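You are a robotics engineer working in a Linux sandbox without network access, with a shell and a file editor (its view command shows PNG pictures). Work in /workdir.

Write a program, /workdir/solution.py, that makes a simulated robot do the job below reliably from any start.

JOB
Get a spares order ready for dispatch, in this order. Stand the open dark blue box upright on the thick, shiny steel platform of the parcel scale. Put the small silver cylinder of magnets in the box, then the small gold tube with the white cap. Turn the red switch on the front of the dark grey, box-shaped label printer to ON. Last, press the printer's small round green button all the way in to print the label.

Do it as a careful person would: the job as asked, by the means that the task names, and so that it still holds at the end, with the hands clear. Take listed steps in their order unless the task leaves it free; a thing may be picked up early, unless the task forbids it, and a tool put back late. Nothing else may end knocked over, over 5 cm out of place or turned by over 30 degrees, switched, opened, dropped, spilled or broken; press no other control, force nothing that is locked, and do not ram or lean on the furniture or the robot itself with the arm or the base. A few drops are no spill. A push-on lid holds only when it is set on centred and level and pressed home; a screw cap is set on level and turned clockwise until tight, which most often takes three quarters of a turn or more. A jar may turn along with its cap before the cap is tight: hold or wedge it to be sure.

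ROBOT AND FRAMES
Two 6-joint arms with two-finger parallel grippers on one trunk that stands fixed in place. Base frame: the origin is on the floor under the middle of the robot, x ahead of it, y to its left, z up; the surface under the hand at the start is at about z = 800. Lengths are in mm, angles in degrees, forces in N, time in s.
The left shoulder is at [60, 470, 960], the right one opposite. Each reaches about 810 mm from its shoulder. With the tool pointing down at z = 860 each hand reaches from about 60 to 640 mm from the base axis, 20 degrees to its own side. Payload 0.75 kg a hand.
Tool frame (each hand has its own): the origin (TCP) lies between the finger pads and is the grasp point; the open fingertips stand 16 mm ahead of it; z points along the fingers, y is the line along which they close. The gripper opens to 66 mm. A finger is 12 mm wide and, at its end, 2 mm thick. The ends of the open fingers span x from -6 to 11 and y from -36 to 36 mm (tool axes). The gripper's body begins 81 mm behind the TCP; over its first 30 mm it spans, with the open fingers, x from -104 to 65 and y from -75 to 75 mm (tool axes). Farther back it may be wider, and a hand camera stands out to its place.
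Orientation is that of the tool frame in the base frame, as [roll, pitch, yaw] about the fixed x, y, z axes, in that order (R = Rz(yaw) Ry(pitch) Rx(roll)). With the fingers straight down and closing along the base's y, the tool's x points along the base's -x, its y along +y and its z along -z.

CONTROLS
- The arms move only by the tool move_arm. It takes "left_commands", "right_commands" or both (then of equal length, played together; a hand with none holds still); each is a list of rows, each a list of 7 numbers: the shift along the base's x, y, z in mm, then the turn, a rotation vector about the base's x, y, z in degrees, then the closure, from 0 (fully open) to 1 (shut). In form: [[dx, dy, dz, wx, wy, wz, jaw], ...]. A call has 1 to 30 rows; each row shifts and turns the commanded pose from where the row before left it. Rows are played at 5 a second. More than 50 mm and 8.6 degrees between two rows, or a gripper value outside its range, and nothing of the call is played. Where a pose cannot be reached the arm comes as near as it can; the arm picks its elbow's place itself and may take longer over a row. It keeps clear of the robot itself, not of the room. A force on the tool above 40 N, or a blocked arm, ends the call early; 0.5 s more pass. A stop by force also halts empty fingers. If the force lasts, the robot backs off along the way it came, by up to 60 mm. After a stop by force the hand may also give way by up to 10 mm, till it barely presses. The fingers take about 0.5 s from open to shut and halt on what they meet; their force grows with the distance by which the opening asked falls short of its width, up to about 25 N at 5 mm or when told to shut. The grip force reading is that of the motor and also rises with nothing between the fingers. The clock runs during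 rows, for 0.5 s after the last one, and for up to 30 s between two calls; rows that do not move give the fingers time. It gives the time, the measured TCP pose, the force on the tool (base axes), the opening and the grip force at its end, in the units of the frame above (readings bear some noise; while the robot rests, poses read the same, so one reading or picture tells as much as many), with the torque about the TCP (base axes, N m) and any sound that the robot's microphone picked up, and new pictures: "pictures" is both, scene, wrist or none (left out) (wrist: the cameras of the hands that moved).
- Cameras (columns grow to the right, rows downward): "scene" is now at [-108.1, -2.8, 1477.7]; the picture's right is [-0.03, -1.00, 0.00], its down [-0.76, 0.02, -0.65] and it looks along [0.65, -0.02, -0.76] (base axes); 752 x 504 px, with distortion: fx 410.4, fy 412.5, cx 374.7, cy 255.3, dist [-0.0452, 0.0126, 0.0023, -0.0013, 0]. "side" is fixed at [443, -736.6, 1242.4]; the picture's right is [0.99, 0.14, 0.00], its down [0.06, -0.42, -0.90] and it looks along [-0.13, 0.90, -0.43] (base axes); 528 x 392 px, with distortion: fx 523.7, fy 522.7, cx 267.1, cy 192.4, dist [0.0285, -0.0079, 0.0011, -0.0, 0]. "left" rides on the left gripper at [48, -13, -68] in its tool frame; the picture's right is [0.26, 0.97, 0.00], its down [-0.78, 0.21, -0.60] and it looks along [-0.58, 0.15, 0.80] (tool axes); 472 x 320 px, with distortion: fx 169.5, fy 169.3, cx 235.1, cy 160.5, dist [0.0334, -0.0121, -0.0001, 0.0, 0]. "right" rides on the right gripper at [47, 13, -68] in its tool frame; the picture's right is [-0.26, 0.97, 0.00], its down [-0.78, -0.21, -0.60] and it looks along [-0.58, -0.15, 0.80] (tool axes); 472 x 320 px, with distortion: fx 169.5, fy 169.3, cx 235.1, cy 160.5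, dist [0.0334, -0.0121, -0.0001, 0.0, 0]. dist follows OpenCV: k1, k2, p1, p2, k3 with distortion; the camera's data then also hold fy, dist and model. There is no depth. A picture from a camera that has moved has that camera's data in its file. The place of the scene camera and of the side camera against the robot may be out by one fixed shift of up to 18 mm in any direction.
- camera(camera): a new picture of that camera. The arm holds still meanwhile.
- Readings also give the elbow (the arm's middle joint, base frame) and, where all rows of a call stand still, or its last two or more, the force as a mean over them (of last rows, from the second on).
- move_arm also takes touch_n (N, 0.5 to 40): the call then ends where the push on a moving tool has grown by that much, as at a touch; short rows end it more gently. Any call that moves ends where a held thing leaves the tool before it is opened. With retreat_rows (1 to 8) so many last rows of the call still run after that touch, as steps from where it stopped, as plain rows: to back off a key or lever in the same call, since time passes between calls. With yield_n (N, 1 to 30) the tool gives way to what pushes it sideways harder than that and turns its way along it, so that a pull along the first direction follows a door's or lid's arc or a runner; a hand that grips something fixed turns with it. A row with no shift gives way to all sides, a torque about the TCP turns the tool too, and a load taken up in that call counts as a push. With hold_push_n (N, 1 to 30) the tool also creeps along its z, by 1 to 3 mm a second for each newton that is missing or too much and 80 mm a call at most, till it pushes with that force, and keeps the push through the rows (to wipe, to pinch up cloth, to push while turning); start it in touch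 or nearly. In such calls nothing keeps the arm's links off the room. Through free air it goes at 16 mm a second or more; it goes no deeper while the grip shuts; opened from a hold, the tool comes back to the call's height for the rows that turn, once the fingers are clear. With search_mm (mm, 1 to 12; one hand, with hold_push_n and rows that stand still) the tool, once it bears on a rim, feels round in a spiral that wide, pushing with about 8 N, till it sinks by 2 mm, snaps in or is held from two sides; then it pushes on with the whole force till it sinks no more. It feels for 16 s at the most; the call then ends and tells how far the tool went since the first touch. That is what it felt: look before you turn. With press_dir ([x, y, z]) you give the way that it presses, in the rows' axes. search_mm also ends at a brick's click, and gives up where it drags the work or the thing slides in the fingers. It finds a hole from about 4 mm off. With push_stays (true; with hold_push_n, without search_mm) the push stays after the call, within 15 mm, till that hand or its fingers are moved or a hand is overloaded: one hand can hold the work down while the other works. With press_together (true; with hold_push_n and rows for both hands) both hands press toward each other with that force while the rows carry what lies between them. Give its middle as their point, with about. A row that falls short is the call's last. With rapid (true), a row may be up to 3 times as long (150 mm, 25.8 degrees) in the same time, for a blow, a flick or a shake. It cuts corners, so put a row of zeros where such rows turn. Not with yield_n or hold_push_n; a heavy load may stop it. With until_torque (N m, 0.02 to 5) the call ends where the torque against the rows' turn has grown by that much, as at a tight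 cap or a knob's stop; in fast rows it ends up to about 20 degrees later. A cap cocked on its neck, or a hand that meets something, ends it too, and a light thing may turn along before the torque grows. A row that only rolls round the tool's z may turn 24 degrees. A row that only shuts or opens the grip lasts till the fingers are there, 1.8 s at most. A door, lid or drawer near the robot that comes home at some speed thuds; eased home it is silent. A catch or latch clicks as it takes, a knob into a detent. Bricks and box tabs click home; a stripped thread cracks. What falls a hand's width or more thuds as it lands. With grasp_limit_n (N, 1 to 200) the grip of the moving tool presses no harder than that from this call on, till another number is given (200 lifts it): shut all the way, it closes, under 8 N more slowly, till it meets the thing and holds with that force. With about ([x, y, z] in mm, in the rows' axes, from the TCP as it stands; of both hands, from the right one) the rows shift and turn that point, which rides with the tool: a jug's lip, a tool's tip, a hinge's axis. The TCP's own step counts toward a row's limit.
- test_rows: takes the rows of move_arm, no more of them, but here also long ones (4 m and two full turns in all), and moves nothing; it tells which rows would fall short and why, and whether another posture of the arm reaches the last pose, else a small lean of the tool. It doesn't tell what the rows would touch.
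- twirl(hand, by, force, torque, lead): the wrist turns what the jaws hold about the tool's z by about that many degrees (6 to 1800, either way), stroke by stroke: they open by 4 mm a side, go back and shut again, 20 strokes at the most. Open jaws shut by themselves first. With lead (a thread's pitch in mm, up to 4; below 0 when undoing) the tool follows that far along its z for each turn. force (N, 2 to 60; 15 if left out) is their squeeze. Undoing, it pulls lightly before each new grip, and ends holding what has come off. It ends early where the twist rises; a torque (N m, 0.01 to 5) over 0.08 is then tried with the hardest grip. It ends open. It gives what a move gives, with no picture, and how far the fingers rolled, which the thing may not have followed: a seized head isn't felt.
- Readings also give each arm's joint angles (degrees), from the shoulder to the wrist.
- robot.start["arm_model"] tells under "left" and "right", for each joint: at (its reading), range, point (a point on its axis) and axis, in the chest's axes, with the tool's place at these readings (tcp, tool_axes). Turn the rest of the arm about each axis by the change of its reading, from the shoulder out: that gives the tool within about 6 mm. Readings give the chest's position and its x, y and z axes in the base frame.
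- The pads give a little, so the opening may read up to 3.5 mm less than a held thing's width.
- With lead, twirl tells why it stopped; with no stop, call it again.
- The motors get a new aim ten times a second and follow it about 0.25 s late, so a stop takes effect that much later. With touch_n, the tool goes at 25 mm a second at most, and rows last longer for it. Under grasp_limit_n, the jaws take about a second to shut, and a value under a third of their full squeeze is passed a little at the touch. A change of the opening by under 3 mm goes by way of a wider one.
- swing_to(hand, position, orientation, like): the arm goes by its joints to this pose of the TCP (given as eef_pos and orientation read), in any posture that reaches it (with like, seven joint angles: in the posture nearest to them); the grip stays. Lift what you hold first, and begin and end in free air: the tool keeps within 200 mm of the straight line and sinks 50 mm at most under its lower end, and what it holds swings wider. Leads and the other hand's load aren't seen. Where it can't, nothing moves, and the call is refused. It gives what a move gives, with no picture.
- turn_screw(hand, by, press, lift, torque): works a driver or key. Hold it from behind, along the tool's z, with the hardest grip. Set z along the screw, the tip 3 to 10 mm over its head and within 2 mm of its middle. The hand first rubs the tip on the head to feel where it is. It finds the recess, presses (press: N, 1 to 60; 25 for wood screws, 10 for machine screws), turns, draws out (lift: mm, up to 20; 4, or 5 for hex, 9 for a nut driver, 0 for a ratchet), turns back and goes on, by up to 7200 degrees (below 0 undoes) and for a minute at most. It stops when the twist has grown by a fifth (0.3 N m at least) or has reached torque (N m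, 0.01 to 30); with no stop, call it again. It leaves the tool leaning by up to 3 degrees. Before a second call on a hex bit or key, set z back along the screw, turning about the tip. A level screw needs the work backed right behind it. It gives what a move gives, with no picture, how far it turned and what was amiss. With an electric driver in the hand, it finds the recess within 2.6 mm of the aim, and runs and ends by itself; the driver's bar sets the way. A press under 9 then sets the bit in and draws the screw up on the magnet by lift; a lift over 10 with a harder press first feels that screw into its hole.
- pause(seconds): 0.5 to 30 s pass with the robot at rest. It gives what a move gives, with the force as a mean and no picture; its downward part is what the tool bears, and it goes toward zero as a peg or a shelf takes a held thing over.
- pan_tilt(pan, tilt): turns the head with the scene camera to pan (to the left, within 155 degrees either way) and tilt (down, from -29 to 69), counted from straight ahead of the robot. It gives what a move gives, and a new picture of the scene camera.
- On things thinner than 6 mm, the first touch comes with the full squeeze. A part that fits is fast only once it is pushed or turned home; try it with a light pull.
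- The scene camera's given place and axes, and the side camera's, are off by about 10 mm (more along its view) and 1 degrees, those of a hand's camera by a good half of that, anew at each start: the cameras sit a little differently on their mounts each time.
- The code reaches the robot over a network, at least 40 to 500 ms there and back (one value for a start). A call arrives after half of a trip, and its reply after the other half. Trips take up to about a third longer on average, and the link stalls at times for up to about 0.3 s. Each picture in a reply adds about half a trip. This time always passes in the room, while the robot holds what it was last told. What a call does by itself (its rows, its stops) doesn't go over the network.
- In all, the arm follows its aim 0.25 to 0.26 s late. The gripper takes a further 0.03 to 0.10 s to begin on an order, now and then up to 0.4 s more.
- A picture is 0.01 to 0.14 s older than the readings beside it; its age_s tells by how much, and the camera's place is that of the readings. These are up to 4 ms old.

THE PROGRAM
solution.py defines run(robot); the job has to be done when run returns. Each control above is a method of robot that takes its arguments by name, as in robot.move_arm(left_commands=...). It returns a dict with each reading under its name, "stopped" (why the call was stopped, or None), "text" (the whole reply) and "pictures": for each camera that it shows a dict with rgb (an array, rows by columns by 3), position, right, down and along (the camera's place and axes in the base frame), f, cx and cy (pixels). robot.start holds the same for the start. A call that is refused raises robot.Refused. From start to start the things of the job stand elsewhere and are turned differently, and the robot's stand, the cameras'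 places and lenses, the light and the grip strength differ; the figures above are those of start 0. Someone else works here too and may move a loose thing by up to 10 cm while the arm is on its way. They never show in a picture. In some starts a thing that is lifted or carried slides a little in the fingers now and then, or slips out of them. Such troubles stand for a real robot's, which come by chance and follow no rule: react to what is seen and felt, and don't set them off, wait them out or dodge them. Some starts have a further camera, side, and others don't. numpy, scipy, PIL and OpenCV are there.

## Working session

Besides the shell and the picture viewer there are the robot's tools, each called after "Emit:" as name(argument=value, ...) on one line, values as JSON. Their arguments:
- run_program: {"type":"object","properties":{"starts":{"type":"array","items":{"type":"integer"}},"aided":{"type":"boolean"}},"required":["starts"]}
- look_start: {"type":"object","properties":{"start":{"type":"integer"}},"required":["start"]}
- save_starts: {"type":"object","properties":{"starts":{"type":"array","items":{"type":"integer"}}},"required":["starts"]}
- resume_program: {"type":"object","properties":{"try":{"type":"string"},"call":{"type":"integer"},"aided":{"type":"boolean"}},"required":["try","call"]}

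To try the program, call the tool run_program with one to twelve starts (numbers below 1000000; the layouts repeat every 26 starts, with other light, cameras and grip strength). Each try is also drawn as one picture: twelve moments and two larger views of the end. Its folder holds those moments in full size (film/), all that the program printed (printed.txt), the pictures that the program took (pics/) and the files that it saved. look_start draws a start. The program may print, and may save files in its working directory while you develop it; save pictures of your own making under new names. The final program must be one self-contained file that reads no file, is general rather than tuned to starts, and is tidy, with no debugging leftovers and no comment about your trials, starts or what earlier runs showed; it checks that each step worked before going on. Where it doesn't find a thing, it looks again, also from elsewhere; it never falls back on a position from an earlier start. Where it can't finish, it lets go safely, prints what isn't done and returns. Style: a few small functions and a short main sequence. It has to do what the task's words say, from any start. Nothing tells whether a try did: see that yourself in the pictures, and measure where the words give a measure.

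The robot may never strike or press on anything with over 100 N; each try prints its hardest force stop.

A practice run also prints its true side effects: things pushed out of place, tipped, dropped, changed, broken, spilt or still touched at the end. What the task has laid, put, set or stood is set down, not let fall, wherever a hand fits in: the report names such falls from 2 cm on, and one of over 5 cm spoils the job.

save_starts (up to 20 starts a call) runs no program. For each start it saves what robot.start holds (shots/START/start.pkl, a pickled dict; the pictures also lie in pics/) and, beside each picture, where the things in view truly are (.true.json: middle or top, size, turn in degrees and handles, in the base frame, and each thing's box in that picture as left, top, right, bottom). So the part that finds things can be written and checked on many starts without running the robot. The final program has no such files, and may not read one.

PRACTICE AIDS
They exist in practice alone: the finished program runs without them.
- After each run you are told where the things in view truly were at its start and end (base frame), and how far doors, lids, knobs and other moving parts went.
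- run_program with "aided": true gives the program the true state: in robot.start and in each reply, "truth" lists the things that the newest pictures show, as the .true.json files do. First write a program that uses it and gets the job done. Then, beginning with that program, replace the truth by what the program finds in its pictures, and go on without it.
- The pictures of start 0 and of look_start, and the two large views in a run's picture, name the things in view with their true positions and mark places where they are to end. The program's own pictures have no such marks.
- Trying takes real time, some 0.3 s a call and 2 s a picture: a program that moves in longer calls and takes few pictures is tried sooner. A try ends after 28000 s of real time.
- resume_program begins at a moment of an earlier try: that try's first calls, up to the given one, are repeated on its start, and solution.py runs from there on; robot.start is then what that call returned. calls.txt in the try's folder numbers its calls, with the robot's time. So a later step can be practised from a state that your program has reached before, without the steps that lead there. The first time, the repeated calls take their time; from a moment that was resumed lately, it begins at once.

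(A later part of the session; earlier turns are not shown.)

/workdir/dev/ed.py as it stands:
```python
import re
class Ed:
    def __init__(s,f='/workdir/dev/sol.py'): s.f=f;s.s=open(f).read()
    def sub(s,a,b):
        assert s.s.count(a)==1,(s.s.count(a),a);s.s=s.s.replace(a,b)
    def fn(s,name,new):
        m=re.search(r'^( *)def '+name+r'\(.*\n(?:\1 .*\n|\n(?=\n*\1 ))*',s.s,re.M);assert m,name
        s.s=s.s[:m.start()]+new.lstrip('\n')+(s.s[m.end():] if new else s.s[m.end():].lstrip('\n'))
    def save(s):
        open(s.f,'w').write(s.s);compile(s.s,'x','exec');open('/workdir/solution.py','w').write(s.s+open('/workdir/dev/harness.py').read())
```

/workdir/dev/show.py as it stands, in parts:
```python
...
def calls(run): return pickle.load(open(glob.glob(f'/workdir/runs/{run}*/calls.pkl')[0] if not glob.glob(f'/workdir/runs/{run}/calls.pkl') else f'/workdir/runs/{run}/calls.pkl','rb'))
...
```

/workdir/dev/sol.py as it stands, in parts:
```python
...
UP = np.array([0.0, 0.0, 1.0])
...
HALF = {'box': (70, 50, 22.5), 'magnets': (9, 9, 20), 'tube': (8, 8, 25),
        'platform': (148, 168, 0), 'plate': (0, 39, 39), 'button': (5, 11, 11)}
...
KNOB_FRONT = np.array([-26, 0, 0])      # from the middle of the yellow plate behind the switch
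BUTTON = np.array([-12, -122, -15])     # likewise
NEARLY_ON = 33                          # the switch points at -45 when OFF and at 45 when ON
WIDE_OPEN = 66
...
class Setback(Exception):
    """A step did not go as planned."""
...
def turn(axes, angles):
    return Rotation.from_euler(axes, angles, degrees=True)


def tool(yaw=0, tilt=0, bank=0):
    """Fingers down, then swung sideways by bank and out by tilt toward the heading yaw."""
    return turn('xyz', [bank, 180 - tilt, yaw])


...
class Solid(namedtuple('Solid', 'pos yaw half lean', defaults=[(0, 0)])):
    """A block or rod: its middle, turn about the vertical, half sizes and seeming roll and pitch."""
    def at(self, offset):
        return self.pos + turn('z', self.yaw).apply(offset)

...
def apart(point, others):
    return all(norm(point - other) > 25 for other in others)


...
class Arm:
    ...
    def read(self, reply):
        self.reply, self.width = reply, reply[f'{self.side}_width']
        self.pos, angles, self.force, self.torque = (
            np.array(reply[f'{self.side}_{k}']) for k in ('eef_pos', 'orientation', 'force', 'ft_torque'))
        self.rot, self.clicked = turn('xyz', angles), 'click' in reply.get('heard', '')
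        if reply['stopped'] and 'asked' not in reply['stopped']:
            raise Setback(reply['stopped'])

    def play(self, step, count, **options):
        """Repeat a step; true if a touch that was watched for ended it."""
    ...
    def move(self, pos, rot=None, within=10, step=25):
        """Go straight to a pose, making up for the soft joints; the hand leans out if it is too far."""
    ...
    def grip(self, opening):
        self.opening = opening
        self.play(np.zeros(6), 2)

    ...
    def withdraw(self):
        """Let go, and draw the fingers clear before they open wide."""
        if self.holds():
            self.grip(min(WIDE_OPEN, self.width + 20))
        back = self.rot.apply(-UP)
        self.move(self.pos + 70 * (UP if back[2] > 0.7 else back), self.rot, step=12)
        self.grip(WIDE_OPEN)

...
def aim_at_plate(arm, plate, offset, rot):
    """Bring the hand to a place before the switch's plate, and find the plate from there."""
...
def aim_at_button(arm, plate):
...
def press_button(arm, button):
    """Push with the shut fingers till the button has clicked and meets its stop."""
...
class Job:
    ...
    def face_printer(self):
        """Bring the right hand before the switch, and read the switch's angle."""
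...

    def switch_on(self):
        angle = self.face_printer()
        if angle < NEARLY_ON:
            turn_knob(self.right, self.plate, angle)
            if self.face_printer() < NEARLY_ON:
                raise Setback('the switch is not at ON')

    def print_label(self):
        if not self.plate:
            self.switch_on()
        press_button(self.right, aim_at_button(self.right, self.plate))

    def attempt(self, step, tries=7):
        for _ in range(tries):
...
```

Emit:
resume_program(try="025_start209", call=160, aided=true)

```text
start 209: the program ran to its end; ended at 268 s after 17 calls; force stops 0; side effects: none; picture: runs/026_start209/film.png
truly, at the start (base frame, mm): box base middle [530.0, 31.0, 822.0], turned 27.0 degrees; parcel scale platform top [550.0, 300.0, 859.0], turned -90.0 degrees; magnet stack middle [372.0, 13.0, 820.0], turned 20.0 degrees; eyelet refill tube middle [348.0, 127.0, 825.0], turned 120.0 degrees; label printer power switch middle [587.0, -118.0, 875.0], turned to 0.0 degrees (shut 0.0, open 90.0); label printer print button middle [590.0, -240.0, 860.0], slid to -0.0 (shut 0.0, open 5.0); parcel scale pan middle [550.0, 300.0, 854.0], slid to 1.2 (shut -2.0, open 10.0); parcel scale middle [578.0, 300.0, 1000.0], turned -90.0 degrees; parcel scale tare button middle [705.0, 200.0, 1159.0], slid to -0.0 (shut 0.0, open 5.0)
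truly, at the end (base frame, mm): box base middle [517.0, 294.0, 883.0], turned 95.0 degrees; parcel scale platform top [550.0, 300.0, 859.0], turned -90.0 degrees; magnet stack middle [520.0, 263.0, 883.0], turned -25.0 degrees; eyelet refill tube middle [519.0, 330.0, 888.0], turned 31.0 degrees; label printer power switch middle [587.0, -118.0, 875.0], turned to 77.2 degrees (shut 0.0, open 90.0); label printer print button middle [590.0, -240.0, 860.0], slid to -0.0 (shut 0.0, open 5.0); label printer lid middle [705.0, -170.0, 918.0], turned to -0.0 degrees (shut 0.0, open 100.0); parcel scale pan middle [550.0, 300.0, 854.0], slid to 1.4 (shut -2.0, open 10.0); parcel scale middle [578.0, 300.0, 1000.0], turned -90.0 degrees; dispatch bench labels drawer middle [441.0, 450.0, 681.0], slid to 0.0 (shut 0.0, open 328.0); sample carton middle [430.0, 770.0, 875.0], turned -88.0 degrees; parcel scale power switch middle [702.0, 390.0, 1149.0], turned to 0.0 degrees (shut 0.0, open 90.0); label roll middle [870.0, -390.0, 832.0], turned -86.0 degrees
truly, parts that move: label printer power switch turns from 0 (shut) to 90 (open) degrees: 0 at the start, 0 to 90 on the way, 77.2 at the end; label printer print button slides from 0 (shut) to 5 (open) mm: -0 at the start, -0 to -0 on the way, -0 at the end; parcel scale pan slides from -2 (shut) to 10 (open) mm: 1.2 at the start, 1.2 to 3.1 on the way, 1.4 at the end; parcel scale tare button slides from 0 (shut) to 5 (open) mm: -0 at the start, -0 to -0 on the way, -0 at the end; dispatch bench labels drawer slides from 0 (shut) to 328 (open) mm: 0 at the start, 0 to 0 on the way, 0 at the end; parcel scale power switch turns from 0 (shut) to 90 (open) degrees: 0 at the start, 0 to 0 on the way, 0 at the end; label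 printer lid turns from 0 (shut) to 100 (open) degrees: -0 at the start, -0 to -0 on the way, -0 at the end
held [90.0] [567.5 -98.  888.9] 13.6
open [77.2] [564.3 -91.2 884.8] 33.5
wait [77.2] [564.5 -90.7 885.1] 33.5
back [77.2] [560.5 -87.3 883.4] 33.5
back [77.2] [553.3 -88.7 877. ] 33.5
back [77.2] [545.8 -88.9 872.5] 33.5
back [77.2] [539.6 -89.4 875. ] 33.5
back [77.2] [532.3 -88.7 877.5] 33.5
later [77.2] [532.3 -88.7 877.5] 33.5
```

```bash
cd /workdir/dev; grep -m1 -A4 "swing" ../runs/025_start209/out.txt | grep -v " fit\|camera_s" | cut -c1-150;  grep -m1 find_plate ../runs/025_start209/out.txt; cat > exp3.py <<'E'

def run(robot):
    arm = Arm(robot, 'right'); arm.aim = arm.rot
    def true():
        return [t['now'] for t in robot.camera(camera='right')['truth'] if t['name'] == 'label printer power switch'][0]
    plate = Solid(np.array(PLATE), 1, HALF['plate'])
    def pinch(off):
        p, angle = aim_at_plate(arm, plate, [-120, -10, 50], tool(plate.yaw, 62))
        rot = tool(p.yaw, 75) * turn('z', angle + p.lean[0])
        for back, opening in (65, WIDE_OPEN), (32, 36):
            arm.grip(opening)
            p, _ = aim_at_plate(arm, p, KNOB_FRONT + [-back, 0, back / 5], rot)
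        for back in 5, 9, 13:
            arm.move(p.at(KNOB_FRONT + [-back, 0, 2] + off), within=1.5, step=5)
            free = arm.pos
            arm.grip(0)
            if arm.width < 17: break
            arm.grip(36)
        return angle, free
    for off in [0, 0, 0], [0, 3, 3], [0, -3, -3], [0, -3, 3]:
        for var in 'ABD':
            angle, last = pinch(np.array(off)); p0 = last; t0 = true()
            axis = arm.rot.apply(UP)
            def roll(a, n):
                nonlocal last
                drift, last = (arm.pos - last) * (var != 'A'), arm.pos
                arm.play(np.r_[drift, axis * a] / n, n)
            for _ in range(4): roll(max(2, 25 - angle) / 4, 4)
            free = arm.torque
            for _ in range(14):
                clicked = arm.clicked
                roll(3, 1)
                if clicked or (free - arm.torque) @ axis > 0.45: break
            t1, F, p1 = true(), arm.force, arm.pos
            if var == 'D':
                arm.grip(arm.width + 4); arm.play(np.r_[0, 0, 0, axis] * 4, 3)
            arm.grip(33); t2, p2 = true(), arm.pos
            arm.withdraw(); t3 = true()
            seen, _ = pinch(np.zeros(3))
            print(off, var, t0, round(angle), t1, t2, t3, round(seen), F.round(), (p1 - p0).round(), (p2 - p1).round())
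            arm.play(np.r_[0, 0, 0, arm.rot.apply(UP)] * -t3 / 16, 16); arm.withdraw()
E
P=$(grep -m1 "find_plate" ../runs/025_start209/out.txt | sed 's/.*-> S(\[ *\([^]]*\)\].*/\1/; s/  */,/g'); (cat sol.py; echo "PLATE=[$P]"; cat exp3.py) > ../solution.py
```

```text
[140] swing right [ 443.3 -174.3  975. ] R[-180.    60.  -179.9] [35, 0, 0, 110, 60, -40, -40]  -> None | [ 443.4 -175.8  971.5] F[-1.5 -6.5  2.7] w66
[142] move right [ 473.2 -134.3  925. ] R[-180.    62.  -179.9] {'within': 5} -> None | [ 473.9 -132.3  924.1] F[ -8.  -13.1   2.5] w66.0
[143] find_plate  S([ 593.2 -124.   875. ] 0 (0, 39, 39))  -> S([593.4 -93.4 890.9] 5 (0, 39, 39)) 
```

Emit:
resume_program(try="025_start209", call=143, aided=true)

```text
start 209: the program ran to its end; ended at 1140 s after 648 calls; force stops 0; side effects: none; picture: runs/027_start209/film.png
truly, at the start (base frame, mm): box base middle [530.0, 31.0, 822.0], turned 27.0 degrees; parcel scale platform top [550.0, 300.0, 859.0], turned -90.0 degrees; magnet stack middle [372.0, 13.0, 820.0], turned 20.0 degrees; eyelet refill tube middle [348.0, 127.0, 825.0], turned 120.0 degrees; label printer power switch middle [587.0, -118.0, 875.0], turned to 0.0 degrees (shut 0.0, open 90.0); label printer print button middle [590.0, -240.0, 860.0], slid to -0.0 (shut 0.0, open 5.0); parcel scale pan middle [550.0, 300.0, 854.0], slid to 1.2 (shut -2.0, open 10.0); parcel scale middle [578.0, 300.0, 1000.0], turned -90.0 degrees; parcel scale tare button middle [705.0, 200.0, 1159.0], slid to -0.0 (shut 0.0, open 5.0)
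truly, at the end (base frame, mm): box base middle [517.0, 294.0, 883.0], turned 95.0 degrees; parcel scale platform top [550.0, 300.0, 859.0], turned -90.0 degrees; magnet stack middle [520.0, 263.0, 883.0], turned -25.0 degrees; eyelet refill tube middle [519.0, 330.0, 888.0], turned 31.0 degrees; label printer power switch middle [587.0, -118.0, 875.0], turned to 1.9 degrees (shut 0.0, open 90.0); label printer print button middle [590.0, -240.0, 860.0], slid to -0.0 (shut 0.0, open 5.0); label printer lid middle [705.0, -170.0, 918.0], turned to -0.0 degrees (shut 0.0, open 100.0); parcel scale pan middle [550.0, 300.0, 854.0], slid to 1.4 (shut -2.0, open 10.0); parcel scale middle [578.0, 300.0, 1000.0], turned -90.0 degrees; dispatch bench labels drawer middle [441.0, 450.0, 681.0], slid to 0.0 (shut 0.0, open 328.0); sample carton middle [430.0, 770.0, 875.0], turned -88.0 degrees; parcel scale power switch middle [702.0, 390.0, 1149.0], turned to 0.0 degrees (shut 0.0, open 90.0)
truly, parts that move: label printer power switch turns from 0 (shut) to 90 (open) degrees: 0 at the start, 0 to 90 on the way, 1.9 at the end; label printer print button slides from 0 (shut) to 5 (open) mm: -0 at the start, -0 to -0 on the way, -0 at the end; parcel scale pan slides from -2 (shut) to 10 (open) mm: 1.2 at the start, 1.2 to 3.1 on the way, 1.4 at the end; parcel scale tare button slides from 0 (shut) to 5 (open) mm: -0 at the start, -0 to -0 on the way, -0 at the end; dispatch bench labels drawer slides from 0 (shut) to 328 (open) mm: 0 at the start, 0 to 0 on the way, 0 at the end; parcel scale power switch turns from 0 (shut) to 90 (open) degrees: 0 at the start, 0 to 0 on the way, 0 at the end; label printer lid turns from 0 (shut) to 100 (open) degrees: -0 at the start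, -0 to -0 on the way, -0 at the end
[0, 0, 0] A -0.0 -50 90.0 83.2 83.2 42 [-15. -14.   6.] [ 3. -7.  0.] [-3.  6. -2.]
[0, 0, 0] B -0.0 -44 90.0 90.0 90.0 49 [-1. -1.  1.] [ 1. -7. -1.] [-0.  0. -1.]
[0, 0, 0] D 3.3 -41 90.0 84.9 84.9 42 [-0. -1. -1.] [ 2. -9.  2.] [0. 0. 1.]
[0, 3, 3] A -0.0 -45 90.0 86.3 86.3 42 [-10.  -8.   6.] [  3. -12.  -0.] [-4.  7. -1.]
[0, 3, 3] B -0.0 -49 90.0 66.3 71.4 29 [-13.  -3.   6.] [  5. -14.   0.] [-3.  4. -5.]
[0, 3, 3] D 0.3 -44 90.0 90.0 90.0 48 [ 7.  6. -5.] [  3. -16.   2.] [-1. -0. -1.]
[0, -3, -3] A -0.0 -45 90.0 88.1 88.0 42 [-13. -15.   7.] [ 3. -3.  1.] [-1.  1. -2.]
[0, -3, -3] B -0.0 -46 90.0 90.0 89.7 49 [-12.  -9.   5.] [ 3. -0. -0.] [0. 1. 0.]
[0, -3, -3] D 0.1 -44 90.0 90.0 90.0 44 [ 9. -0. -2.] [-1. -2.  3.] [-1. -1.  1.]
[0, -3, 3] A -0.0 -47 90.0 90.0 90.0 48 [-8. -9.  2.] [ 0. -5. -2.] [-1.  2. -1.]
[0, -3, 3] B -0.0 -45 90.0 85.3 85.1 42 [-9. -1.  6.] [ 2. -5. -4.] [-1.  1. -3.]
[0, -3, 3] D -0.0 -45 90.0 90.0 90.0 49 [-5.  2.  3.] [ 1. -4. -3.] [-1.  1. -4.]
```

```bash
cd /workdir/dev; python - <<'E'
from show import *
R=[]
for d in sorted(glob.glob('../runs/01[89]_*')+glob.glob('../runs/02[05]_*')):
    L=calls(d.split('/')[-1]);sw=[n for n,f,*_ in L if f=='swing_to']
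    if not sw: continue
    n=[n for n,f,k,r in L[sw[0]:] if len(k.get('right_commands',[]))==16 and not any(k['right_commands'][0][:3])][0]
    m=next(i for i in range(n,len(L)) if L[i][3]['right_width']>25)
    P=lambda i:np.array(L[i][3]['right_eef_pos'])[1:]
    R.append(np.r_[P(n-1)-P(n-2),P(m-1)-P(n-2)])
R=np.array(R);print(len(R),R.mean(0),R.std(0))
E
cat > e26.py <<'E'
from ed import *
e=Ed()
e.fn('turn_knob','''
def pinch_knob(arm, plate, angle):
    """Shut the fingers on the knob's bar, short of its hub. Gives the plate as seen from close by."""
    rot = tool(plate.yaw, 75) * turn('z', angle + plate.lean[0])
    for back, opening in (65, WIDE_OPEN), (32, 36):
        arm.grip(opening)
        plate, _ = aim_at_plate(arm, plate, KNOB_FRONT + [-back, 0, back / 5], rot)
    for back in 5, 9, 13:
        arm.move(plate.at(KNOB_FRONT + [-back, -1, -1]), within=1.5, step=5)
        arm.grip(0)
        if 7 < arm.width < 17:
            return plate
        arm.grip(36)
    raise Setback('no good hold of the switch')


def turn_knob(arm, angle):
    """Roll the hand till the knob is at its stop. Loose fingers do not drag it back as they open."""
    arm.grip(20)
    roll = np.r_[0, 0, 0, arm.rot.apply(UP)]
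    arm.play(roll * (40 - angle) / 18, 18)
    free = arm.torque
    for _ in range(18):
        clicked = arm.clicked
        arm.play(roll * 3, 1 + clicked)
        if clicked or (free - arm.torque) @ roll[3:] > 0.45:
            break
    arm.grip(50)
    arm.withdraw()
''')
e.save()
E
python e26.py; cat > exp3.py <<'E'

def run(robot):
    arm = Arm(robot, 'right'); arm.aim = arm.rot
    def true():
        return [t['now'] for t in robot.camera(camera='right')['truth'] if t['name'] == 'label printer power switch'][0]
    plate = Solid(np.array(PLATE), 1, HALF['plate']); mv = arm.move
    def pinch(off):
        arm.move = lambda pos, *a, **k: mv(pos + off * (k.get('step') == 5), *a, **k)
        p, angle = aim_at_plate(arm, plate, [-120, -10, 50], tool(plate.yaw, 62))
        return pinch_knob(arm, p, angle), angle
    for off in [0, 0, 0], [0, 4, 4], [0, -4, -4], [0, -4, 4], [0, 4, -4], [0, 0, 6], [0, 0, -6], [-4, 0, 0]:
        p, angle = pinch(np.array(off)); r0 = arm.rot; log = []; pl = arm.play
        def play(*a, **k):
            r = pl(*a, **k); log.append((round(np.degrees((arm.rot * r0.inv()).magnitude())), round(100 * arm.torque @ arm.rot.apply(UP)), arm.width, 'c' * arm.clicked)); return r
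        arm.play = play; turn_knob(arm, angle); arm.play = pl; t = true()
        A = []
        for back, roll in (65, 45), (40, 45), (40, 0), (65, 0):
            try: A.append(round(aim_at_plate(arm, p, KNOB_FRONT + [-back, 0, back / 5], tool(p.yaw, 75) * turn('z', roll))[1]))
            except Setback: A.append(None)
        print(off, t, A, [l for l in log if l[2] < 30][-3:])
        pinch(np.zeros(3)); arm.play(np.r_[0, 0, 0, arm.rot.apply(UP)] * -t / 16, 16); arm.withdraw()
E
P=$(grep -m1 "find_plate" ../runs/025_start209/out.txt | sed 's/.*-> S(\[ *\([^]]*\)\].*/\1/; s/  */,/g'); (cat sol.py; echo "PLATE=[$P]"; cat exp3.py) > ../solution.py
```

```text
36 [ 0.9 -0.7 -1.  -0.7] [1.2 1.3 4.8 1.6]
```

Emit:
resume_program(try="025_start209", call=143, aided=true)

```text
start 209: the program ran to its end; ended at 898 s after 456 calls; force stops 0; side effects: none; picture: runs/028_start209/film.png
truly, at the start (base frame, mm): box base middle [530.0, 31.0, 822.0], turned 27.0 degrees; parcel scale platform top [550.0, 300.0, 859.0], turned -90.0 degrees; magnet stack middle [372.0, 13.0, 820.0], turned 20.0 degrees; eyelet refill tube middle [348.0, 127.0, 825.0], turned 120.0 degrees; label printer power switch middle [587.0, -118.0, 875.0], turned to 0.0 degrees (shut 0.0, open 90.0); label printer print button middle [590.0, -240.0, 860.0], slid to -0.0 (shut 0.0, open 5.0); parcel scale pan middle [550.0, 300.0, 854.0], slid to 1.2 (shut -2.0, open 10.0); parcel scale middle [578.0, 300.0, 1000.0], turned -90.0 degrees; parcel scale tare button middle [705.0, 200.0, 1159.0], slid to -0.0 (shut 0.0, open 5.0)
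truly, at the end (base frame, mm): box base middle [517.0, 294.0, 883.0], turned 95.0 degrees; parcel scale platform top [550.0, 300.0, 859.0], turned -90.0 degrees; magnet stack middle [520.0, 263.0, 883.0], turned -25.0 degrees; eyelet refill tube middle [519.0, 330.0, 888.0], turned 31.0 degrees; label printer power switch middle [587.0, -118.0, 875.0], turned to 2.0 degrees (shut 0.0, open 90.0); label printer print button middle [590.0, -240.0, 860.0], slid to -0.0 (shut 0.0, open 5.0); label printer lid middle [705.0, -170.0, 918.0], turned to -0.0 degrees (shut 0.0, open 100.0); parcel scale pan middle [550.0, 300.0, 854.0], slid to 1.4 (shut -2.0, open 10.0); parcel scale middle [578.0, 300.0, 1000.0], turned -90.0 degrees; dispatch bench labels drawer middle [441.0, 450.0, 681.0], slid to 0.0 (shut 0.0, open 328.0); sample carton middle [430.0, 770.0, 875.0], turned -88.0 degrees; parcel scale power switch middle [702.0, 390.0, 1149.0], turned to 0.0 degrees (shut 0.0, open 90.0)
truly, parts that move: label printer power switch turns from 0 (shut) to 90 (open) degrees: 0 at the start, 0 to 90 on the way, 2 at the end; label printer print button slides from 0 (shut) to 5 (open) mm: -0 at the start, -0 to -0 on the way, -0 at the end; parcel scale pan slides from -2 (shut) to 10 (open) mm: 1.2 at the start, 1.2 to 1.4 on the way, 1.4 at the end; parcel scale tare button slides from 0 (shut) to 5 (open) mm: -0 at the start, -0 to -0 on the way, -0 at the end; label printer lid turns from 0 (shut) to 100 (open) degrees: -0 at the start, -0 to -0 on the way, -0 at the end; dispatch bench labels drawer slides from 0 (shut) to 328 (open) mm: 0 at the start, 0 to 0 on the way, 0 at the end; parcel scale power switch turns from 0 (shut) to 90 (open) degrees: 0 at the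 start, 0 to 0 on the way, 0 at the end
[0, 0, 0] 83.7 [39, 40, 41, 43] [(104, -2, 19.9, ''), (107, -5, 20.0, 'c'), (113, -22, 20.4, '')]
[0, 4, 4] 79.5 [37, 37, 36, 38] [(84, -14, 19.9, ''), (87, -13, 19.7, 'c'), (93, -16, 19.9, '')]
[0, -4, -4] 90.0 [47, 47, 49, 47] [(109, -11, 20.5, ''), (111, -25, 20.8, 'c'), (116, -62, 22.6, '')]
[0, -4, 4] 90.0 [47, 48, 46, 46] [(111, -10, 19.9, ''), (114, -11, 20.4, 'c'), (119, -40, 22.3, '')]
[0, 4, -4] 87.7 [44, 45, 45, 45] [(99, 5, 19.7, ''), (102, -12, 19.5, 'c'), (108, -6, 20.0, '')]
[0, 0, 6] 76.4 [33, 33, 35, 37] [(95, -8, 20.1, ''), (98, -10, 19.9, 'c'), (104, -19, 20.2, '')]
[0, 0, -6] 85.3 [40, 44, 42, 43] [(105, 6, 20.1, ''), (108, -8, 20.1, 'c'), (114, -18, 20.2, '')]
[-4, 0, 0] 90.0 [46, 48, 50, 48] [(101, -10, 20.4, ''), (104, -14, 19.8, 'c'), (110, -22, 20.1, '')]
```

```bash
cd /workdir/dev; cat > e27.py <<'E'
from ed import *
e=Ed()
e.sub("[-back, -1, -1]","[-back, 0, 1]")
e.fn('turn_knob','''
def turn_knob(arm, angle):
    """Roll the hand till the knob's stop pries the fingers apart. Loose, they cannot drag it back."""
    arm.grip(20)
    roll = np.r_[0, 0, 0, arm.rot.apply(UP)]
    arm.play(roll * (50 - angle) / 18, 18)
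    free = arm.torque
    for _ in range(14):
        arm.play(roll * 3, 1)
        if arm.width > 21.8 or (free - arm.torque) @ roll[3:] > 0.6:
            break
    arm.grip(50)
    arm.withdraw()
''')
e.sub('''    rot = tool(plate.yaw, 75) * turn('z', angle + plate.lean[0])
    for back, opening in (65, WIDE_OPEN), (32, 36):
        arm.grip(opening)
        plate, _ = aim_at_plate(arm, plate, KNOB_FRONT + [-back, 0, back / 5], rot)
''','''    roll = angle + plate.lean[0]
    for back, opening in (65, WIDE_OPEN), (32, 36):
        arm.grip(opening)
        plate, _ = aim_at_knob(arm, plate, back, roll)
''')
e.sub('''def pinch_knob(''','''def aim_at_knob(arm, plate, back, roll):
    return aim_at_plate(arm, plate, KNOB_FRONT + [-back, 0, back / 5], tool(plate.yaw, 75) * turn('z', roll))


def pinch_knob(''')
e.fn('switch_on','''
    def switch_on(self):
        angle = self.face_printer()
        for tolerance in 4, 4, 10:
            plate = pinch_knob(self.right, self.plate, angle)
            turn_knob(self.right, angle)
            _, angle = aim_at_knob(self.right, plate, 60, ON)
            if angle > ON - tolerance:
                return
        raise Setback('the switch is not at ON')
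''')
e.fn('print_label','''
    def print_label(self):
        if self.face_printer() < ON - 12:
            self.switch_on()
        press_button(self.right, aim_at_button(self.right, self.plate))
''')
e.sub("NEARLY_ON = 33                          # the switch points at -45 when OFF and at 45 when ON","ON = 45                                 # where the switch then points, clockwise from straight up")
e.sub("(50 - angle) / 18","(ON + 5 - angle) / 18")
e.save()
E
python e27.py; sed -i 's/\[0, 0, 6\], \[0, 0, -6\], \[-4, 0, 0\]/[0, 0, 5], [-4, 0, 0]/; s/(65, 45), (40, 45), (40, 0), (65, 0)/(60, 45),/' exp3.py
P=$(grep -m1 "find_plate" ../runs/025_start209/out.txt | sed 's/.*-> S(\[ *\([^]]*\)\].*/\1/; s/  */,/g'); (cat sol.py; echo "PLATE=[$P]"; cat exp3.py) > ../solution.py
```

```text
(no output)
```

Emit:
resume_program(try="025_start209", call=143, aided=true)

```text
start 209: the program crashed; ended at 343 s after 90 calls; force stops 1, the hardest at 55 N; side effects: none; picture: runs/029_start209/film.png
truly, at the start (base frame, mm): box base middle [530.0, 31.0, 822.0], turned 27.0 degrees; parcel scale platform top [550.0, 300.0, 859.0], turned -90.0 degrees; magnet stack middle [372.0, 13.0, 820.0], turned 20.0 degrees; eyelet refill tube middle [348.0, 127.0, 825.0], turned 120.0 degrees; label printer power switch middle [587.0, -118.0, 875.0], turned to 0.0 degrees (shut 0.0, open 90.0); label printer print button middle [590.0, -240.0, 860.0], slid to -0.0 (shut 0.0, open 5.0); parcel scale pan middle [550.0, 300.0, 854.0], slid to 1.2 (shut -2.0, open 10.0); parcel scale middle [578.0, 300.0, 1000.0], turned -90.0 degrees; parcel scale tare button middle [705.0, 200.0, 1159.0], slid to -0.0 (shut 0.0, open 5.0)
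truly, at the end (base frame, mm): box base middle [517.0, 294.0, 883.0], turned 95.0 degrees; parcel scale platform top [550.0, 300.0, 859.0], turned -90.0 degrees; magnet stack middle [520.0, 263.0, 883.0], turned -25.0 degrees; eyelet refill tube middle [519.0, 330.0, 888.0], turned 31.0 degrees; label printer power switch middle [587.0, -118.0, 875.0], turned to 0.0 degrees (shut 0.0, open 90.0); label printer print button middle [590.0, -240.0, 860.0], slid to -0.0 (shut 0.0, open 5.0); label printer lid middle [705.0, -170.0, 918.0], turned to -0.0 degrees (shut 0.0, open 100.0); parcel scale pan middle [550.0, 300.0, 854.0], slid to 1.4 (shut -2.0, open 10.0); parcel scale middle [578.0, 300.0, 1000.0], turned -90.0 degrees; label roll middle [870.0, -390.0, 832.0], turned -86.0 degrees; dispatch bench labels drawer middle [441.0, 450.0, 681.0], slid to 0.0 (shut 0.0, open 328.0); sample carton middle [430.0, 770.0, 875.0], turned -88.0 degrees; parcel scale power switch middle [702.0, 390.0, 1149.0], turned to 0.0 degrees (shut 0.0, open 90.0); parcel scale tare button middle [705.0, 200.0, 1159.0], slid to -0.0 (shut 0.0, open 5.0)
truly, parts that move: label printer power switch turns from 0 (shut) to 90 (open) degrees: 0 at the start, 0 to 90 on the way, 0 at the end; label printer print button slides from 0 (shut) to 5 (open) mm: -0 at the start, -0 to -0 on the way, -0 at the end; parcel scale pan slides from -2 (shut) to 10 (open) mm: 1.2 at the start, 1.2 to 1.4 on the way, 1.4 at the end; parcel scale tare button slides from 0 (shut) to 5 (open) mm: -0 at the start, -0 to -0 on the way, -0 at the end; label printer lid turns from 0 (shut) to 100 (open) degrees: -0 at the start, -0 to -0 on the way, -0 at the end; dispatch bench labels drawer slides from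 0 (shut) to 328 (open) mm: 0 at the start, 0 to 0 on the way, 0 at the end; parcel scale power switch turns from 0 (shut) to 90 (open) degrees: 0 at the start, 0 to 0 on the way, 0 at the end
[0, 0, 0] 85.0 [40] [(116, -18, 20.2, ''), (119, -31, 21.0, ''), (121, -53, 21.9, '')]
Traceback (most recent call last):
  File "solution.py", line 894, in run
    arm.play = play; turn_knob(arm, angle); arm.play = pl; t = true()
                     ~~~~~~~~~^^^^^^^^^^^^
  File "solution.py", line 694, in turn_knob
    arm.grip(50)
    ~~~~~~~~^^^^
  File "solution.py", line 451, in grip
    self.play(np.zeros(6), 2)
    ~~~~~~~~~^^^^^^^^^^^^^^^^
  File "solution.py", line 893, in play
    r = pl(*a, **k); log.append((round(np.degrees((arm.rot * r0.inv()).magnitude())), round(100 * arm.torque @ arm.rot.apply(UP)), arm.width, 'c' * arm.clicked)); return r
  File "solution.py", line 427, in play
    self.read(self.robot.move_arm(**{f'{self.side}_commands': [row] * min(left, 30)}, **options))
    ~~~~~~~~~^^^^^^^^^^^^^^^^^^^^^^^^^^^^^^^^^^^^^^^^^^^^^^^^^^^^^^^^^^^^^^^^^^^^^^^^^^^^^^^^^^^^
  File "solution.py", line 421, in read
    raise Setback(reply['stopped'])
<run_path>.Setback: stopped in row 1 (right hand): the force on the tool passed its limit at 55 N (the readings are from after the stop); the commanded pose is now the measured one
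```

```bash
cd /workdir/dev; cat > e28.py <<'E'
from ed import *
e=Ed()
e.fn('turn_knob','''
def turn_knob(arm, angle):
    """Roll the hand till the knob is at its stop."""
    start, roll = arm.pos, np.r_[0, 0, 0, arm.rot.apply(UP)]
    arm.play(roll * max(2, ON - 20 - angle) / 16, 16)
    free = arm.torque
    for _ in range(12 if angle < ON - 20 else 6):
        clicked = arm.clicked
        arm.play(roll * 3, 1)
        if clicked or (free - arm.torque) @ roll[3:] > 0.45:
            break
    if VAR == 'G': arm.play(np.r_[arm.pos - start, 0, 0, 0], 1)
    for opening in 24, 0:  # the strained arm may drag the knob back as it lets go; a new pinch rights it
        arm.grip(opening)
    arm.withdraw()
''')
e.save()
E
python e28.py; python - <<'E'
s=open('exp3.py').read()
s=s.replace("def run(robot):","def run(robot):\n    global VAR")
s=s.replace("for off in [0, 0, 0], [0, 4, 4], [0, -4, -4], [0, -4, 4], [0, 4, -4], [0, 0, 5], [-4, 0, 0]:","for off, VAR in itertools.product(([0, 0, 0], [0, 3, 3], [0, -6, -6], [0, -3, 3], [0, 3, -3], [0, 0, 4]), 'FG'):")
s=s.replace("arm.width, 'c' * arm.clicked))","arm.width, 'c' * arm.clicked, true()))").replace("[l for l in log if l[2] < 30][-3:]","VAR, *[f'{l[0]}:{l[4]:.0f}{l[3]}' for l in log[-10:-2]]")
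open('exp3.py','w').write(s)
E
P=$(grep -m1 "find_plate" ../runs/025_start209/out.txt | sed 's/.*-> S(\[ *\([^]]*\)\].*/\1/; s/  */,/g'); (cat sol.py; echo "PLATE=[$P]"; cat exp3.py) > ../solution.py
```

```text
(no output)
```

Emit:
resume_program(try="025_start209", call=143, aided=true)

```text
start 209: the program crashed; ended at 407 s after 147 calls; force stops 1, the hardest at 40 N; side effects: printer power is still touched; picture: runs/030_start209/film.png
truly, at the start (base frame, mm): box base middle [530.0, 31.0, 822.0], turned 27.0 degrees; parcel scale platform top [550.0, 300.0, 859.0], turned -90.0 degrees; magnet stack middle [372.0, 13.0, 820.0], turned 20.0 degrees; eyelet refill tube middle [348.0, 127.0, 825.0], turned 120.0 degrees; label printer power switch middle [587.0, -118.0, 875.0], turned to 0.0 degrees (shut 0.0, open 90.0); label printer print button middle [590.0, -240.0, 860.0], slid to -0.0 (shut 0.0, open 5.0); parcel scale pan middle [550.0, 300.0, 854.0], slid to 1.2 (shut -2.0, open 10.0); parcel scale middle [578.0, 300.0, 1000.0], turned -90.0 degrees; parcel scale tare button middle [705.0, 200.0, 1159.0], slid to -0.0 (shut 0.0, open 5.0)
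truly, at the end (base frame, mm): box base middle [517.0, 294.0, 883.0], turned 95.0 degrees; parcel scale platform top [550.0, 300.0, 859.0], turned -90.0 degrees; magnet stack middle [520.0, 263.0, 883.0], turned -25.0 degrees; eyelet refill tube middle [519.0, 330.0, 888.0], turned 31.0 degrees; label printer power switch middle [587.0, -118.0, 875.0], turned to 66.1 degrees (shut 0.0, open 90.0); label printer print button middle [590.0, -240.0, 860.0], slid to -0.0 (shut 0.0, open 5.0); label printer lid middle [705.0, -170.0, 918.0], turned to -0.0 degrees (shut 0.0, open 100.0); parcel scale pan middle [550.0, 300.0, 854.0], slid to 1.4 (shut -2.0, open 10.0); parcel scale middle [578.0, 300.0, 1000.0], turned -90.0 degrees; label roll middle [870.0, -390.0, 832.0], turned -86.0 degrees; dispatch bench labels drawer middle [441.0, 450.0, 681.0], slid to 0.0 (shut 0.0, open 328.0); sample carton middle [430.0, 770.0, 875.0], turned -88.0 degrees; parcel scale power switch middle [702.0, 390.0, 1149.0], turned to 0.0 degrees (shut 0.0, open 90.0); parcel scale tare button middle [705.0, 200.0, 1159.0], slid to -0.0 (shut 0.0, open 5.0)
truly, parts that move: label printer power switch turns from 0 (shut) to 90 (open) degrees: 0 at the start, 0 to 90 on the way, 66.1 at the end; label printer print button slides from 0 (shut) to 5 (open) mm: -0 at the start, -0 to -0 on the way, -0 at the end; parcel scale pan slides from -2 (shut) to 10 (open) mm: 1.2 at the start, 1.2 to 1.4 on the way, 1.4 at the end; parcel scale tare button slides from 0 (shut) to 5 (open) mm: -0 at the start, -0 to -0 on the way, -0 at the end; label printer lid turns from 0 (shut) to 100 (open) degrees: -0 at the start, -0 to -0 on the way, -0 at the end; dispatch bench labels drawer slides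 from 0 (shut) to 328 (open) mm: 0 at the start, 0 to 0 on the way, 0 at the end; parcel scale power switch turns from 0 (shut) to 90 (open) degrees: 0 at the start, 0 to 0 on the way, 0 at the end
[0, 0, 0] 90.0 [47] F 89:86 91:88 94:90c 96:90 98:90 98:90 98:90 97:90
[0, 0, 0] 90.0 [47] G 88:87 91:90c 92:90 93:90 95:90 94:90 94:90 94:90
Traceback (most recent call last):
  File "solution.py", line 897, in run
    arm.play = play; turn_knob(arm, angle); arm.play = pl; t = true()
                     ~~~~~~~~~^^^^^^^^^^^^
  File "solution.py", line 687, in turn_knob
    arm.play(roll * max(2, ON - 20 - angle) / 16, 16)
    ~~~~~~~~^^^^^^^^^^^^^^^^^^^^^^^^^^^^^^^^^^^^^^^^^
  File "solution.py", line 896, in play
    r = pl(*a, **k); log.append((round(np.degrees((arm.rot * r0.inv()).magnitude())), round(100 * arm.torque @ arm.rot.apply(UP)), arm.width, 'c' * arm.clicked, true())); return r
  File "solution.py", line 427, in play
    self.read(self.robot.move_arm(**{f'{self.side}_commands': [row] * min(left, 30)}, **options))
    ~~~~~~~~~^^^^^^^^^^^^^^^^^^^^^^^^^^^^^^^^^^^^^^^^^^^^^^^^^^^^^^^^^^^^^^^^^^^^^^^^^^^^^^^^^^^^
  File "solution.py", line 421, in read
    raise Setback(reply['stopped'])
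<run_path>.Setback: stopped in row 16 (right hand): the force on the tool passed its limit at 40 N (the readings are from after the stop); the commanded pose is now the measured one
```

```bash
cd /workdir/dev; cat > e29.py <<'E'
from ed import *
e=Ed()
e.fn('turn_knob','''
def turn_knob(arm, angle):
    """Roll the hand, going along with the knob's sideways pull, till the knob is at its stop."""
    axis, last, free = arm.rot.apply(UP), arm.pos, arm.torque
    while angle < ON + 16:
        far, clicked = angle < ON - 24, arm.clicked
        step, pull, last = 9 if far else 3, arm.pos - last, arm.pos
        arm.play(np.r_[pull, step * axis] / 2, 2)
        angle, free = angle + step, arm.torque if far else free
        if (clicked and not far) or (free - arm.torque) @ axis > 0.5:
            break
    for opening in 24, 0:  # a strained arm drags the knob back as it lets go; a fresh pinch rights it
        arm.grip(opening)
    arm.withdraw()
''')
e.save()
E
python e29.py; sed -i "s/\[0, 0, 4\]), 'FG')/[0, 0, 4], [0, 3, 3], [0, -3, -3], [0, 0, 0], [0, -8, -8]), 'F')/" exp3.py
P=$(grep -m1 "find_plate" ../runs/025_start209/out.txt | sed 's/.*-> S(\[ *\([^]]*\)\].*/\1/; s/  */,/g'); (cat sol.py; echo "PLATE=[$P]"; cat exp3.py) > ../solution.py
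```

```text
(no output)
```

Emit:
resume_program(try="025_start209", call=143, aided=true)

```text
start 209: the program ran to its end; ended at 1149 s after 776 calls; force stops 0; side effects: none; picture: runs/031_start209/film.png
truly, at the start (base frame, mm): box base middle [530.0, 31.0, 822.0], turned 27.0 degrees; parcel scale platform top [550.0, 300.0, 859.0], turned -90.0 degrees; magnet stack middle [372.0, 13.0, 820.0], turned 20.0 degrees; eyelet refill tube middle [348.0, 127.0, 825.0], turned 120.0 degrees; label printer power switch middle [587.0, -118.0, 875.0], turned to 0.0 degrees (shut 0.0, open 90.0); label printer print button middle [590.0, -240.0, 860.0], slid to -0.0 (shut 0.0, open 5.0); parcel scale pan middle [550.0, 300.0, 854.0], slid to 1.2 (shut -2.0, open 10.0); parcel scale middle [578.0, 300.0, 1000.0], turned -90.0 degrees; parcel scale tare button middle [705.0, 200.0, 1159.0], slid to -0.0 (shut 0.0, open 5.0)
truly, at the end (base frame, mm): box base middle [517.0, 294.0, 883.0], turned 95.0 degrees; parcel scale platform top [550.0, 300.0, 859.0], turned -90.0 degrees; magnet stack middle [520.0, 263.0, 883.0], turned -25.0 degrees; eyelet refill tube middle [519.0, 330.0, 888.0], turned 31.0 degrees; label printer power switch middle [587.0, -118.0, 875.0], turned to 0.8 degrees (shut 0.0, open 90.0); label printer print button middle [590.0, -240.0, 860.0], slid to -0.0 (shut 0.0, open 5.0); label printer lid middle [705.0, -170.0, 918.0], turned to -0.0 degrees (shut 0.0, open 100.0); parcel scale pan middle [550.0, 300.0, 854.0], slid to 1.4 (shut -2.0, open 10.0); parcel scale middle [578.0, 300.0, 1000.0], turned -90.0 degrees; dispatch bench labels drawer middle [441.0, 450.0, 681.0], slid to 0.0 (shut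 0.0, open 328.0); sample carton middle [430.0, 770.0, 875.0], turned -88.0 degrees; parcel scale power switch middle [702.0, 390.0, 1149.0], turned to 0.0 degrees (shut 0.0, open 90.0)
truly, parts that move: label printer power switch turns from 0 (shut) to 90 (open) degrees: 0 at the start, 0 to 90 on the way, 0.8 at the end; label printer print button slides from 0 (shut) to 5 (open) mm: -0 at the start, -0 to -0 on the way, -0 at the end; parcel scale pan slides from -2 (shut) to 10 (open) mm: 1.2 at the start, 1.2 to 1.4 on the way, 1.4 at the end; parcel scale tare button slides from 0 (shut) to 5 (open) mm: -0 at the start, -0 to -0 on the way, -0 at the end; label printer lid turns from 0 (shut) to 100 (open) degrees: -0 at the start, -0 to -0 on the way, -0 at the end; dispatch bench labels drawer slides from 0 (shut) to 328 (open) mm: 0 at the start, 0 to 0 on the way, 0 at the end; parcel scale power switch turns from 0 (shut) to 90 (open) degrees: 0 at the start, 0 to 0 on the way, 0 at the end
[0, 0, 0] 88.1 [45] F 88:85 91:88 94:90c 95:90 98:90 97:90 98:88 97:88
[0, 3, 3] 90.0 [47] F 85:84 88:87 91:90c 92:90 95:90 94:90 95:90 94:90
[0, -6, -6] 87.7 [44] F 82:84 85:87 88:90c 90:90 92:90 92:90 92:90 91:88
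[0, -3, 3] 83.4 [42] F 83:84 86:87 88:90c 90:90 93:90 92:90 93:84 92:83
[0, 3, -3] 88.6 [46] F 82:83 85:86 88:89c 90:90 92:89 91:90 92:89 90:89
[0, 0, 4] 88.9 [46] F 86:86 88:88 91:90c 92:90 95:89 95:90 96:85 94:89
[0, 3, 3] 87.5 [45] F 83:84 86:87 89:90c 90:90 93:90 91:90 93:85 91:88
[0, -3, -3] 89.1 [47] F 83:84 85:87 88:90c 90:90 92:90 92:90 93:90 92:89
[0, 0, 0] 86.9 [45] F 83:84 86:88 89:90c 90:90 93:90 92:90 93:87 92:87
[0, -8, -8] 90.0 [45] F 79:81 82:84 85:87 88:90c 90:90 92:90 92:90 92:90
```

```bash
cd /workdir/dev; python - <<'E'
import re
s=open('exp3.py').read()
s=re.sub(r"itertools.product\(.*'F'\)","itertools.product(([0, 0, 0], [0, -3, 3], [0, -6, -6], [0, 0, 4], [0, 3, -3]), (10.5, 12.5, -1))",s)
open('exp3.py','w').write(s)
s=open('sol.py').read().replace("for opening in 24, 0:","for opening in 24, max(VAR, 0):").replace("""        arm.grip(opening)
    arm.withdraw()""","""        arm.grip(opening)
    if VAR < 0: arm.play(np.r_[0, 0, 0, -3 * axis], 1)
    arm.withdraw()""")
open('tmp.py','w').write(s)
E
P=$(grep -m1 "find_plate" ../runs/025_start209/out.txt | sed 's/.*-> S(\[ *\([^]]*\)\].*/\1/; s/  */,/g'); (cat tmp.py; echo "PLATE=[$P]"; cat exp3.py) > ../solution.py
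```

```text
(no output)
```

Emit:
resume_program(try="025_start209", call=143, aided=true)

```text
start 209: the program crashed; ended at 266 s after 50 calls; force stops 1, the hardest at 40 N; side effects: printer power is still touched; picture: runs/032_start209/film.png
truly, at the start (base frame, mm): box base middle [530.0, 31.0, 822.0], turned 27.0 degrees; parcel scale platform top [550.0, 300.0, 859.0], turned -90.0 degrees; magnet stack middle [372.0, 13.0, 820.0], turned 20.0 degrees; eyelet refill tube middle [348.0, 127.0, 825.0], turned 120.0 degrees; label printer power switch middle [587.0, -118.0, 875.0], turned to 0.0 degrees (shut 0.0, open 90.0); label printer print button middle [590.0, -240.0, 860.0], slid to -0.0 (shut 0.0, open 5.0); parcel scale pan middle [550.0, 300.0, 854.0], slid to 1.2 (shut -2.0, open 10.0); parcel scale middle [578.0, 300.0, 1000.0], turned -90.0 degrees; parcel scale tare button middle [705.0, 200.0, 1159.0], slid to -0.0 (shut 0.0, open 5.0)
truly, at the end (base frame, mm): box base middle [517.0, 294.0, 883.0], turned 95.0 degrees; parcel scale platform top [550.0, 300.0, 859.0], turned -90.0 degrees; magnet stack middle [520.0, 263.0, 883.0], turned -25.0 degrees; eyelet refill tube middle [519.0, 330.0, 888.0], turned 31.0 degrees; label printer power switch middle [587.0, -118.0, 875.0], turned to 90.0 degrees (shut 0.0, open 90.0); label printer print button middle [590.0, -240.0, 860.0], slid to -0.0 (shut 0.0, open 5.0); label printer lid middle [705.0, -170.0, 918.0], turned to -0.0 degrees (shut 0.0, open 100.0); parcel scale pan middle [550.0, 300.0, 854.0], slid to 1.4 (shut -2.0, open 10.0); parcel scale middle [578.0, 300.0, 1000.0], turned -90.0 degrees; label roll middle [870.0, -390.0, 832.0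], turned -86.0 degrees; dispatch bench labels drawer middle [441.0, 450.0, 681.0], slid to 0.0 (shut 0.0, open 328.0); sample carton middle [430.0, 770.0, 875.0], turned -88.0 degrees; parcel scale power switch middle [702.0, 390.0, 1149.0], turned to 0.0 degrees (shut 0.0, open 90.0); parcel scale tare button middle [705.0, 200.0, 1159.0], slid to -0.0 (shut 0.0, open 5.0)
truly, parts that move: label printer power switch turns from 0 (shut) to 90 (open) degrees: 0 at the start, 0 to 90 on the way, 90 at the end; label printer print button slides from 0 (shut) to 5 (open) mm: -0 at the start, -0 to -0 on the way, -0 at the end; parcel scale pan slides from -2 (shut) to 10 (open) mm: 1.2 at the start, 1.2 to 1.4 on the way, 1.4 at the end; parcel scale tare button slides from 0 (shut) to 5 (open) mm: -0 at the start, -0 to -0 on the way, -0 at the end; label printer lid turns from 0 (shut) to 100 (open) degrees: -0 at the start, -0 to -0 on the way, -0 at the end; dispatch bench labels drawer slides from 0 (shut) to 328 (open) mm: 0 at the start, 0 to 0 on the way, 0 at the end; parcel scale power switch turns from 0 (shut) to 90 (open) degrees: 0 at the start, 0 to 0 on the way, 0 at the end
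Traceback (most recent call last):
  File "solution.py", line 897, in run
    arm.play = play; turn_knob(arm, angle); arm.play = pl; t = true()
                     ~~~~~~~~~^^^^^^^^^^^^
  File "solution.py", line 697, in turn_knob
    arm.withdraw()
    ~~~~~~~~~~~~^^
  File "solution.py", line 492, in withdraw
    self.move(self.pos + 70 * (UP if back[2] > 0.7 else back), self.rot, step=12)
    ~~~~~~~~~^^^^^^^^^^^^^^^^^^^^^^^^^^^^^^^^^^^^^^^^^^^^^^^^^^^^^^^^^^^^^^^^^^^^
  File "solution.py", line 890, in <lambda>
    arm.move = lambda pos, *a, **k: mv(pos + off * (k.get('step') == 5), *a, **k)
                                    ~~^^^^^^^^^^^^^^^^^^^^^^^^^^^^^^^^^^^^^^^^^^^
  File "solution.py", line 440, in move
    self.play(gap / count, count)
    ~~~~~~~~~^^^^^^^^^^^^^^^^^^^^
  File "solution.py", line 896, in play
    r = pl(*a, **k); log.append((round(np.degrees((arm.rot * r0.inv()).magnitude())), round(100 * arm.torque @ arm.rot.apply(UP)), arm.width, 'c' * arm.clicked, true())); return r
  File "solution.py", line 427, in play
    self.read(self.robot.move_arm(**{f'{self.side}_commands': [row] * min(left, 30)}, **options))
    ~~~~~~~~~^^^^^^^^^^^^^^^^^^^^^^^^^^^^^^^^^^^^^^^^^^^^^^^^^^^^^^^^^^^^^^^^^^^^^^^^^^^^^^^^^^^^
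  File "solution.py", line 421, in read
    raise Setback(reply['stopped'])
<run_path>.Setback: stopped in row 3 (right hand): the force on the tool passed its limit at 40 N (the readings are from after the stop); the commanded pose is now the measured one
```

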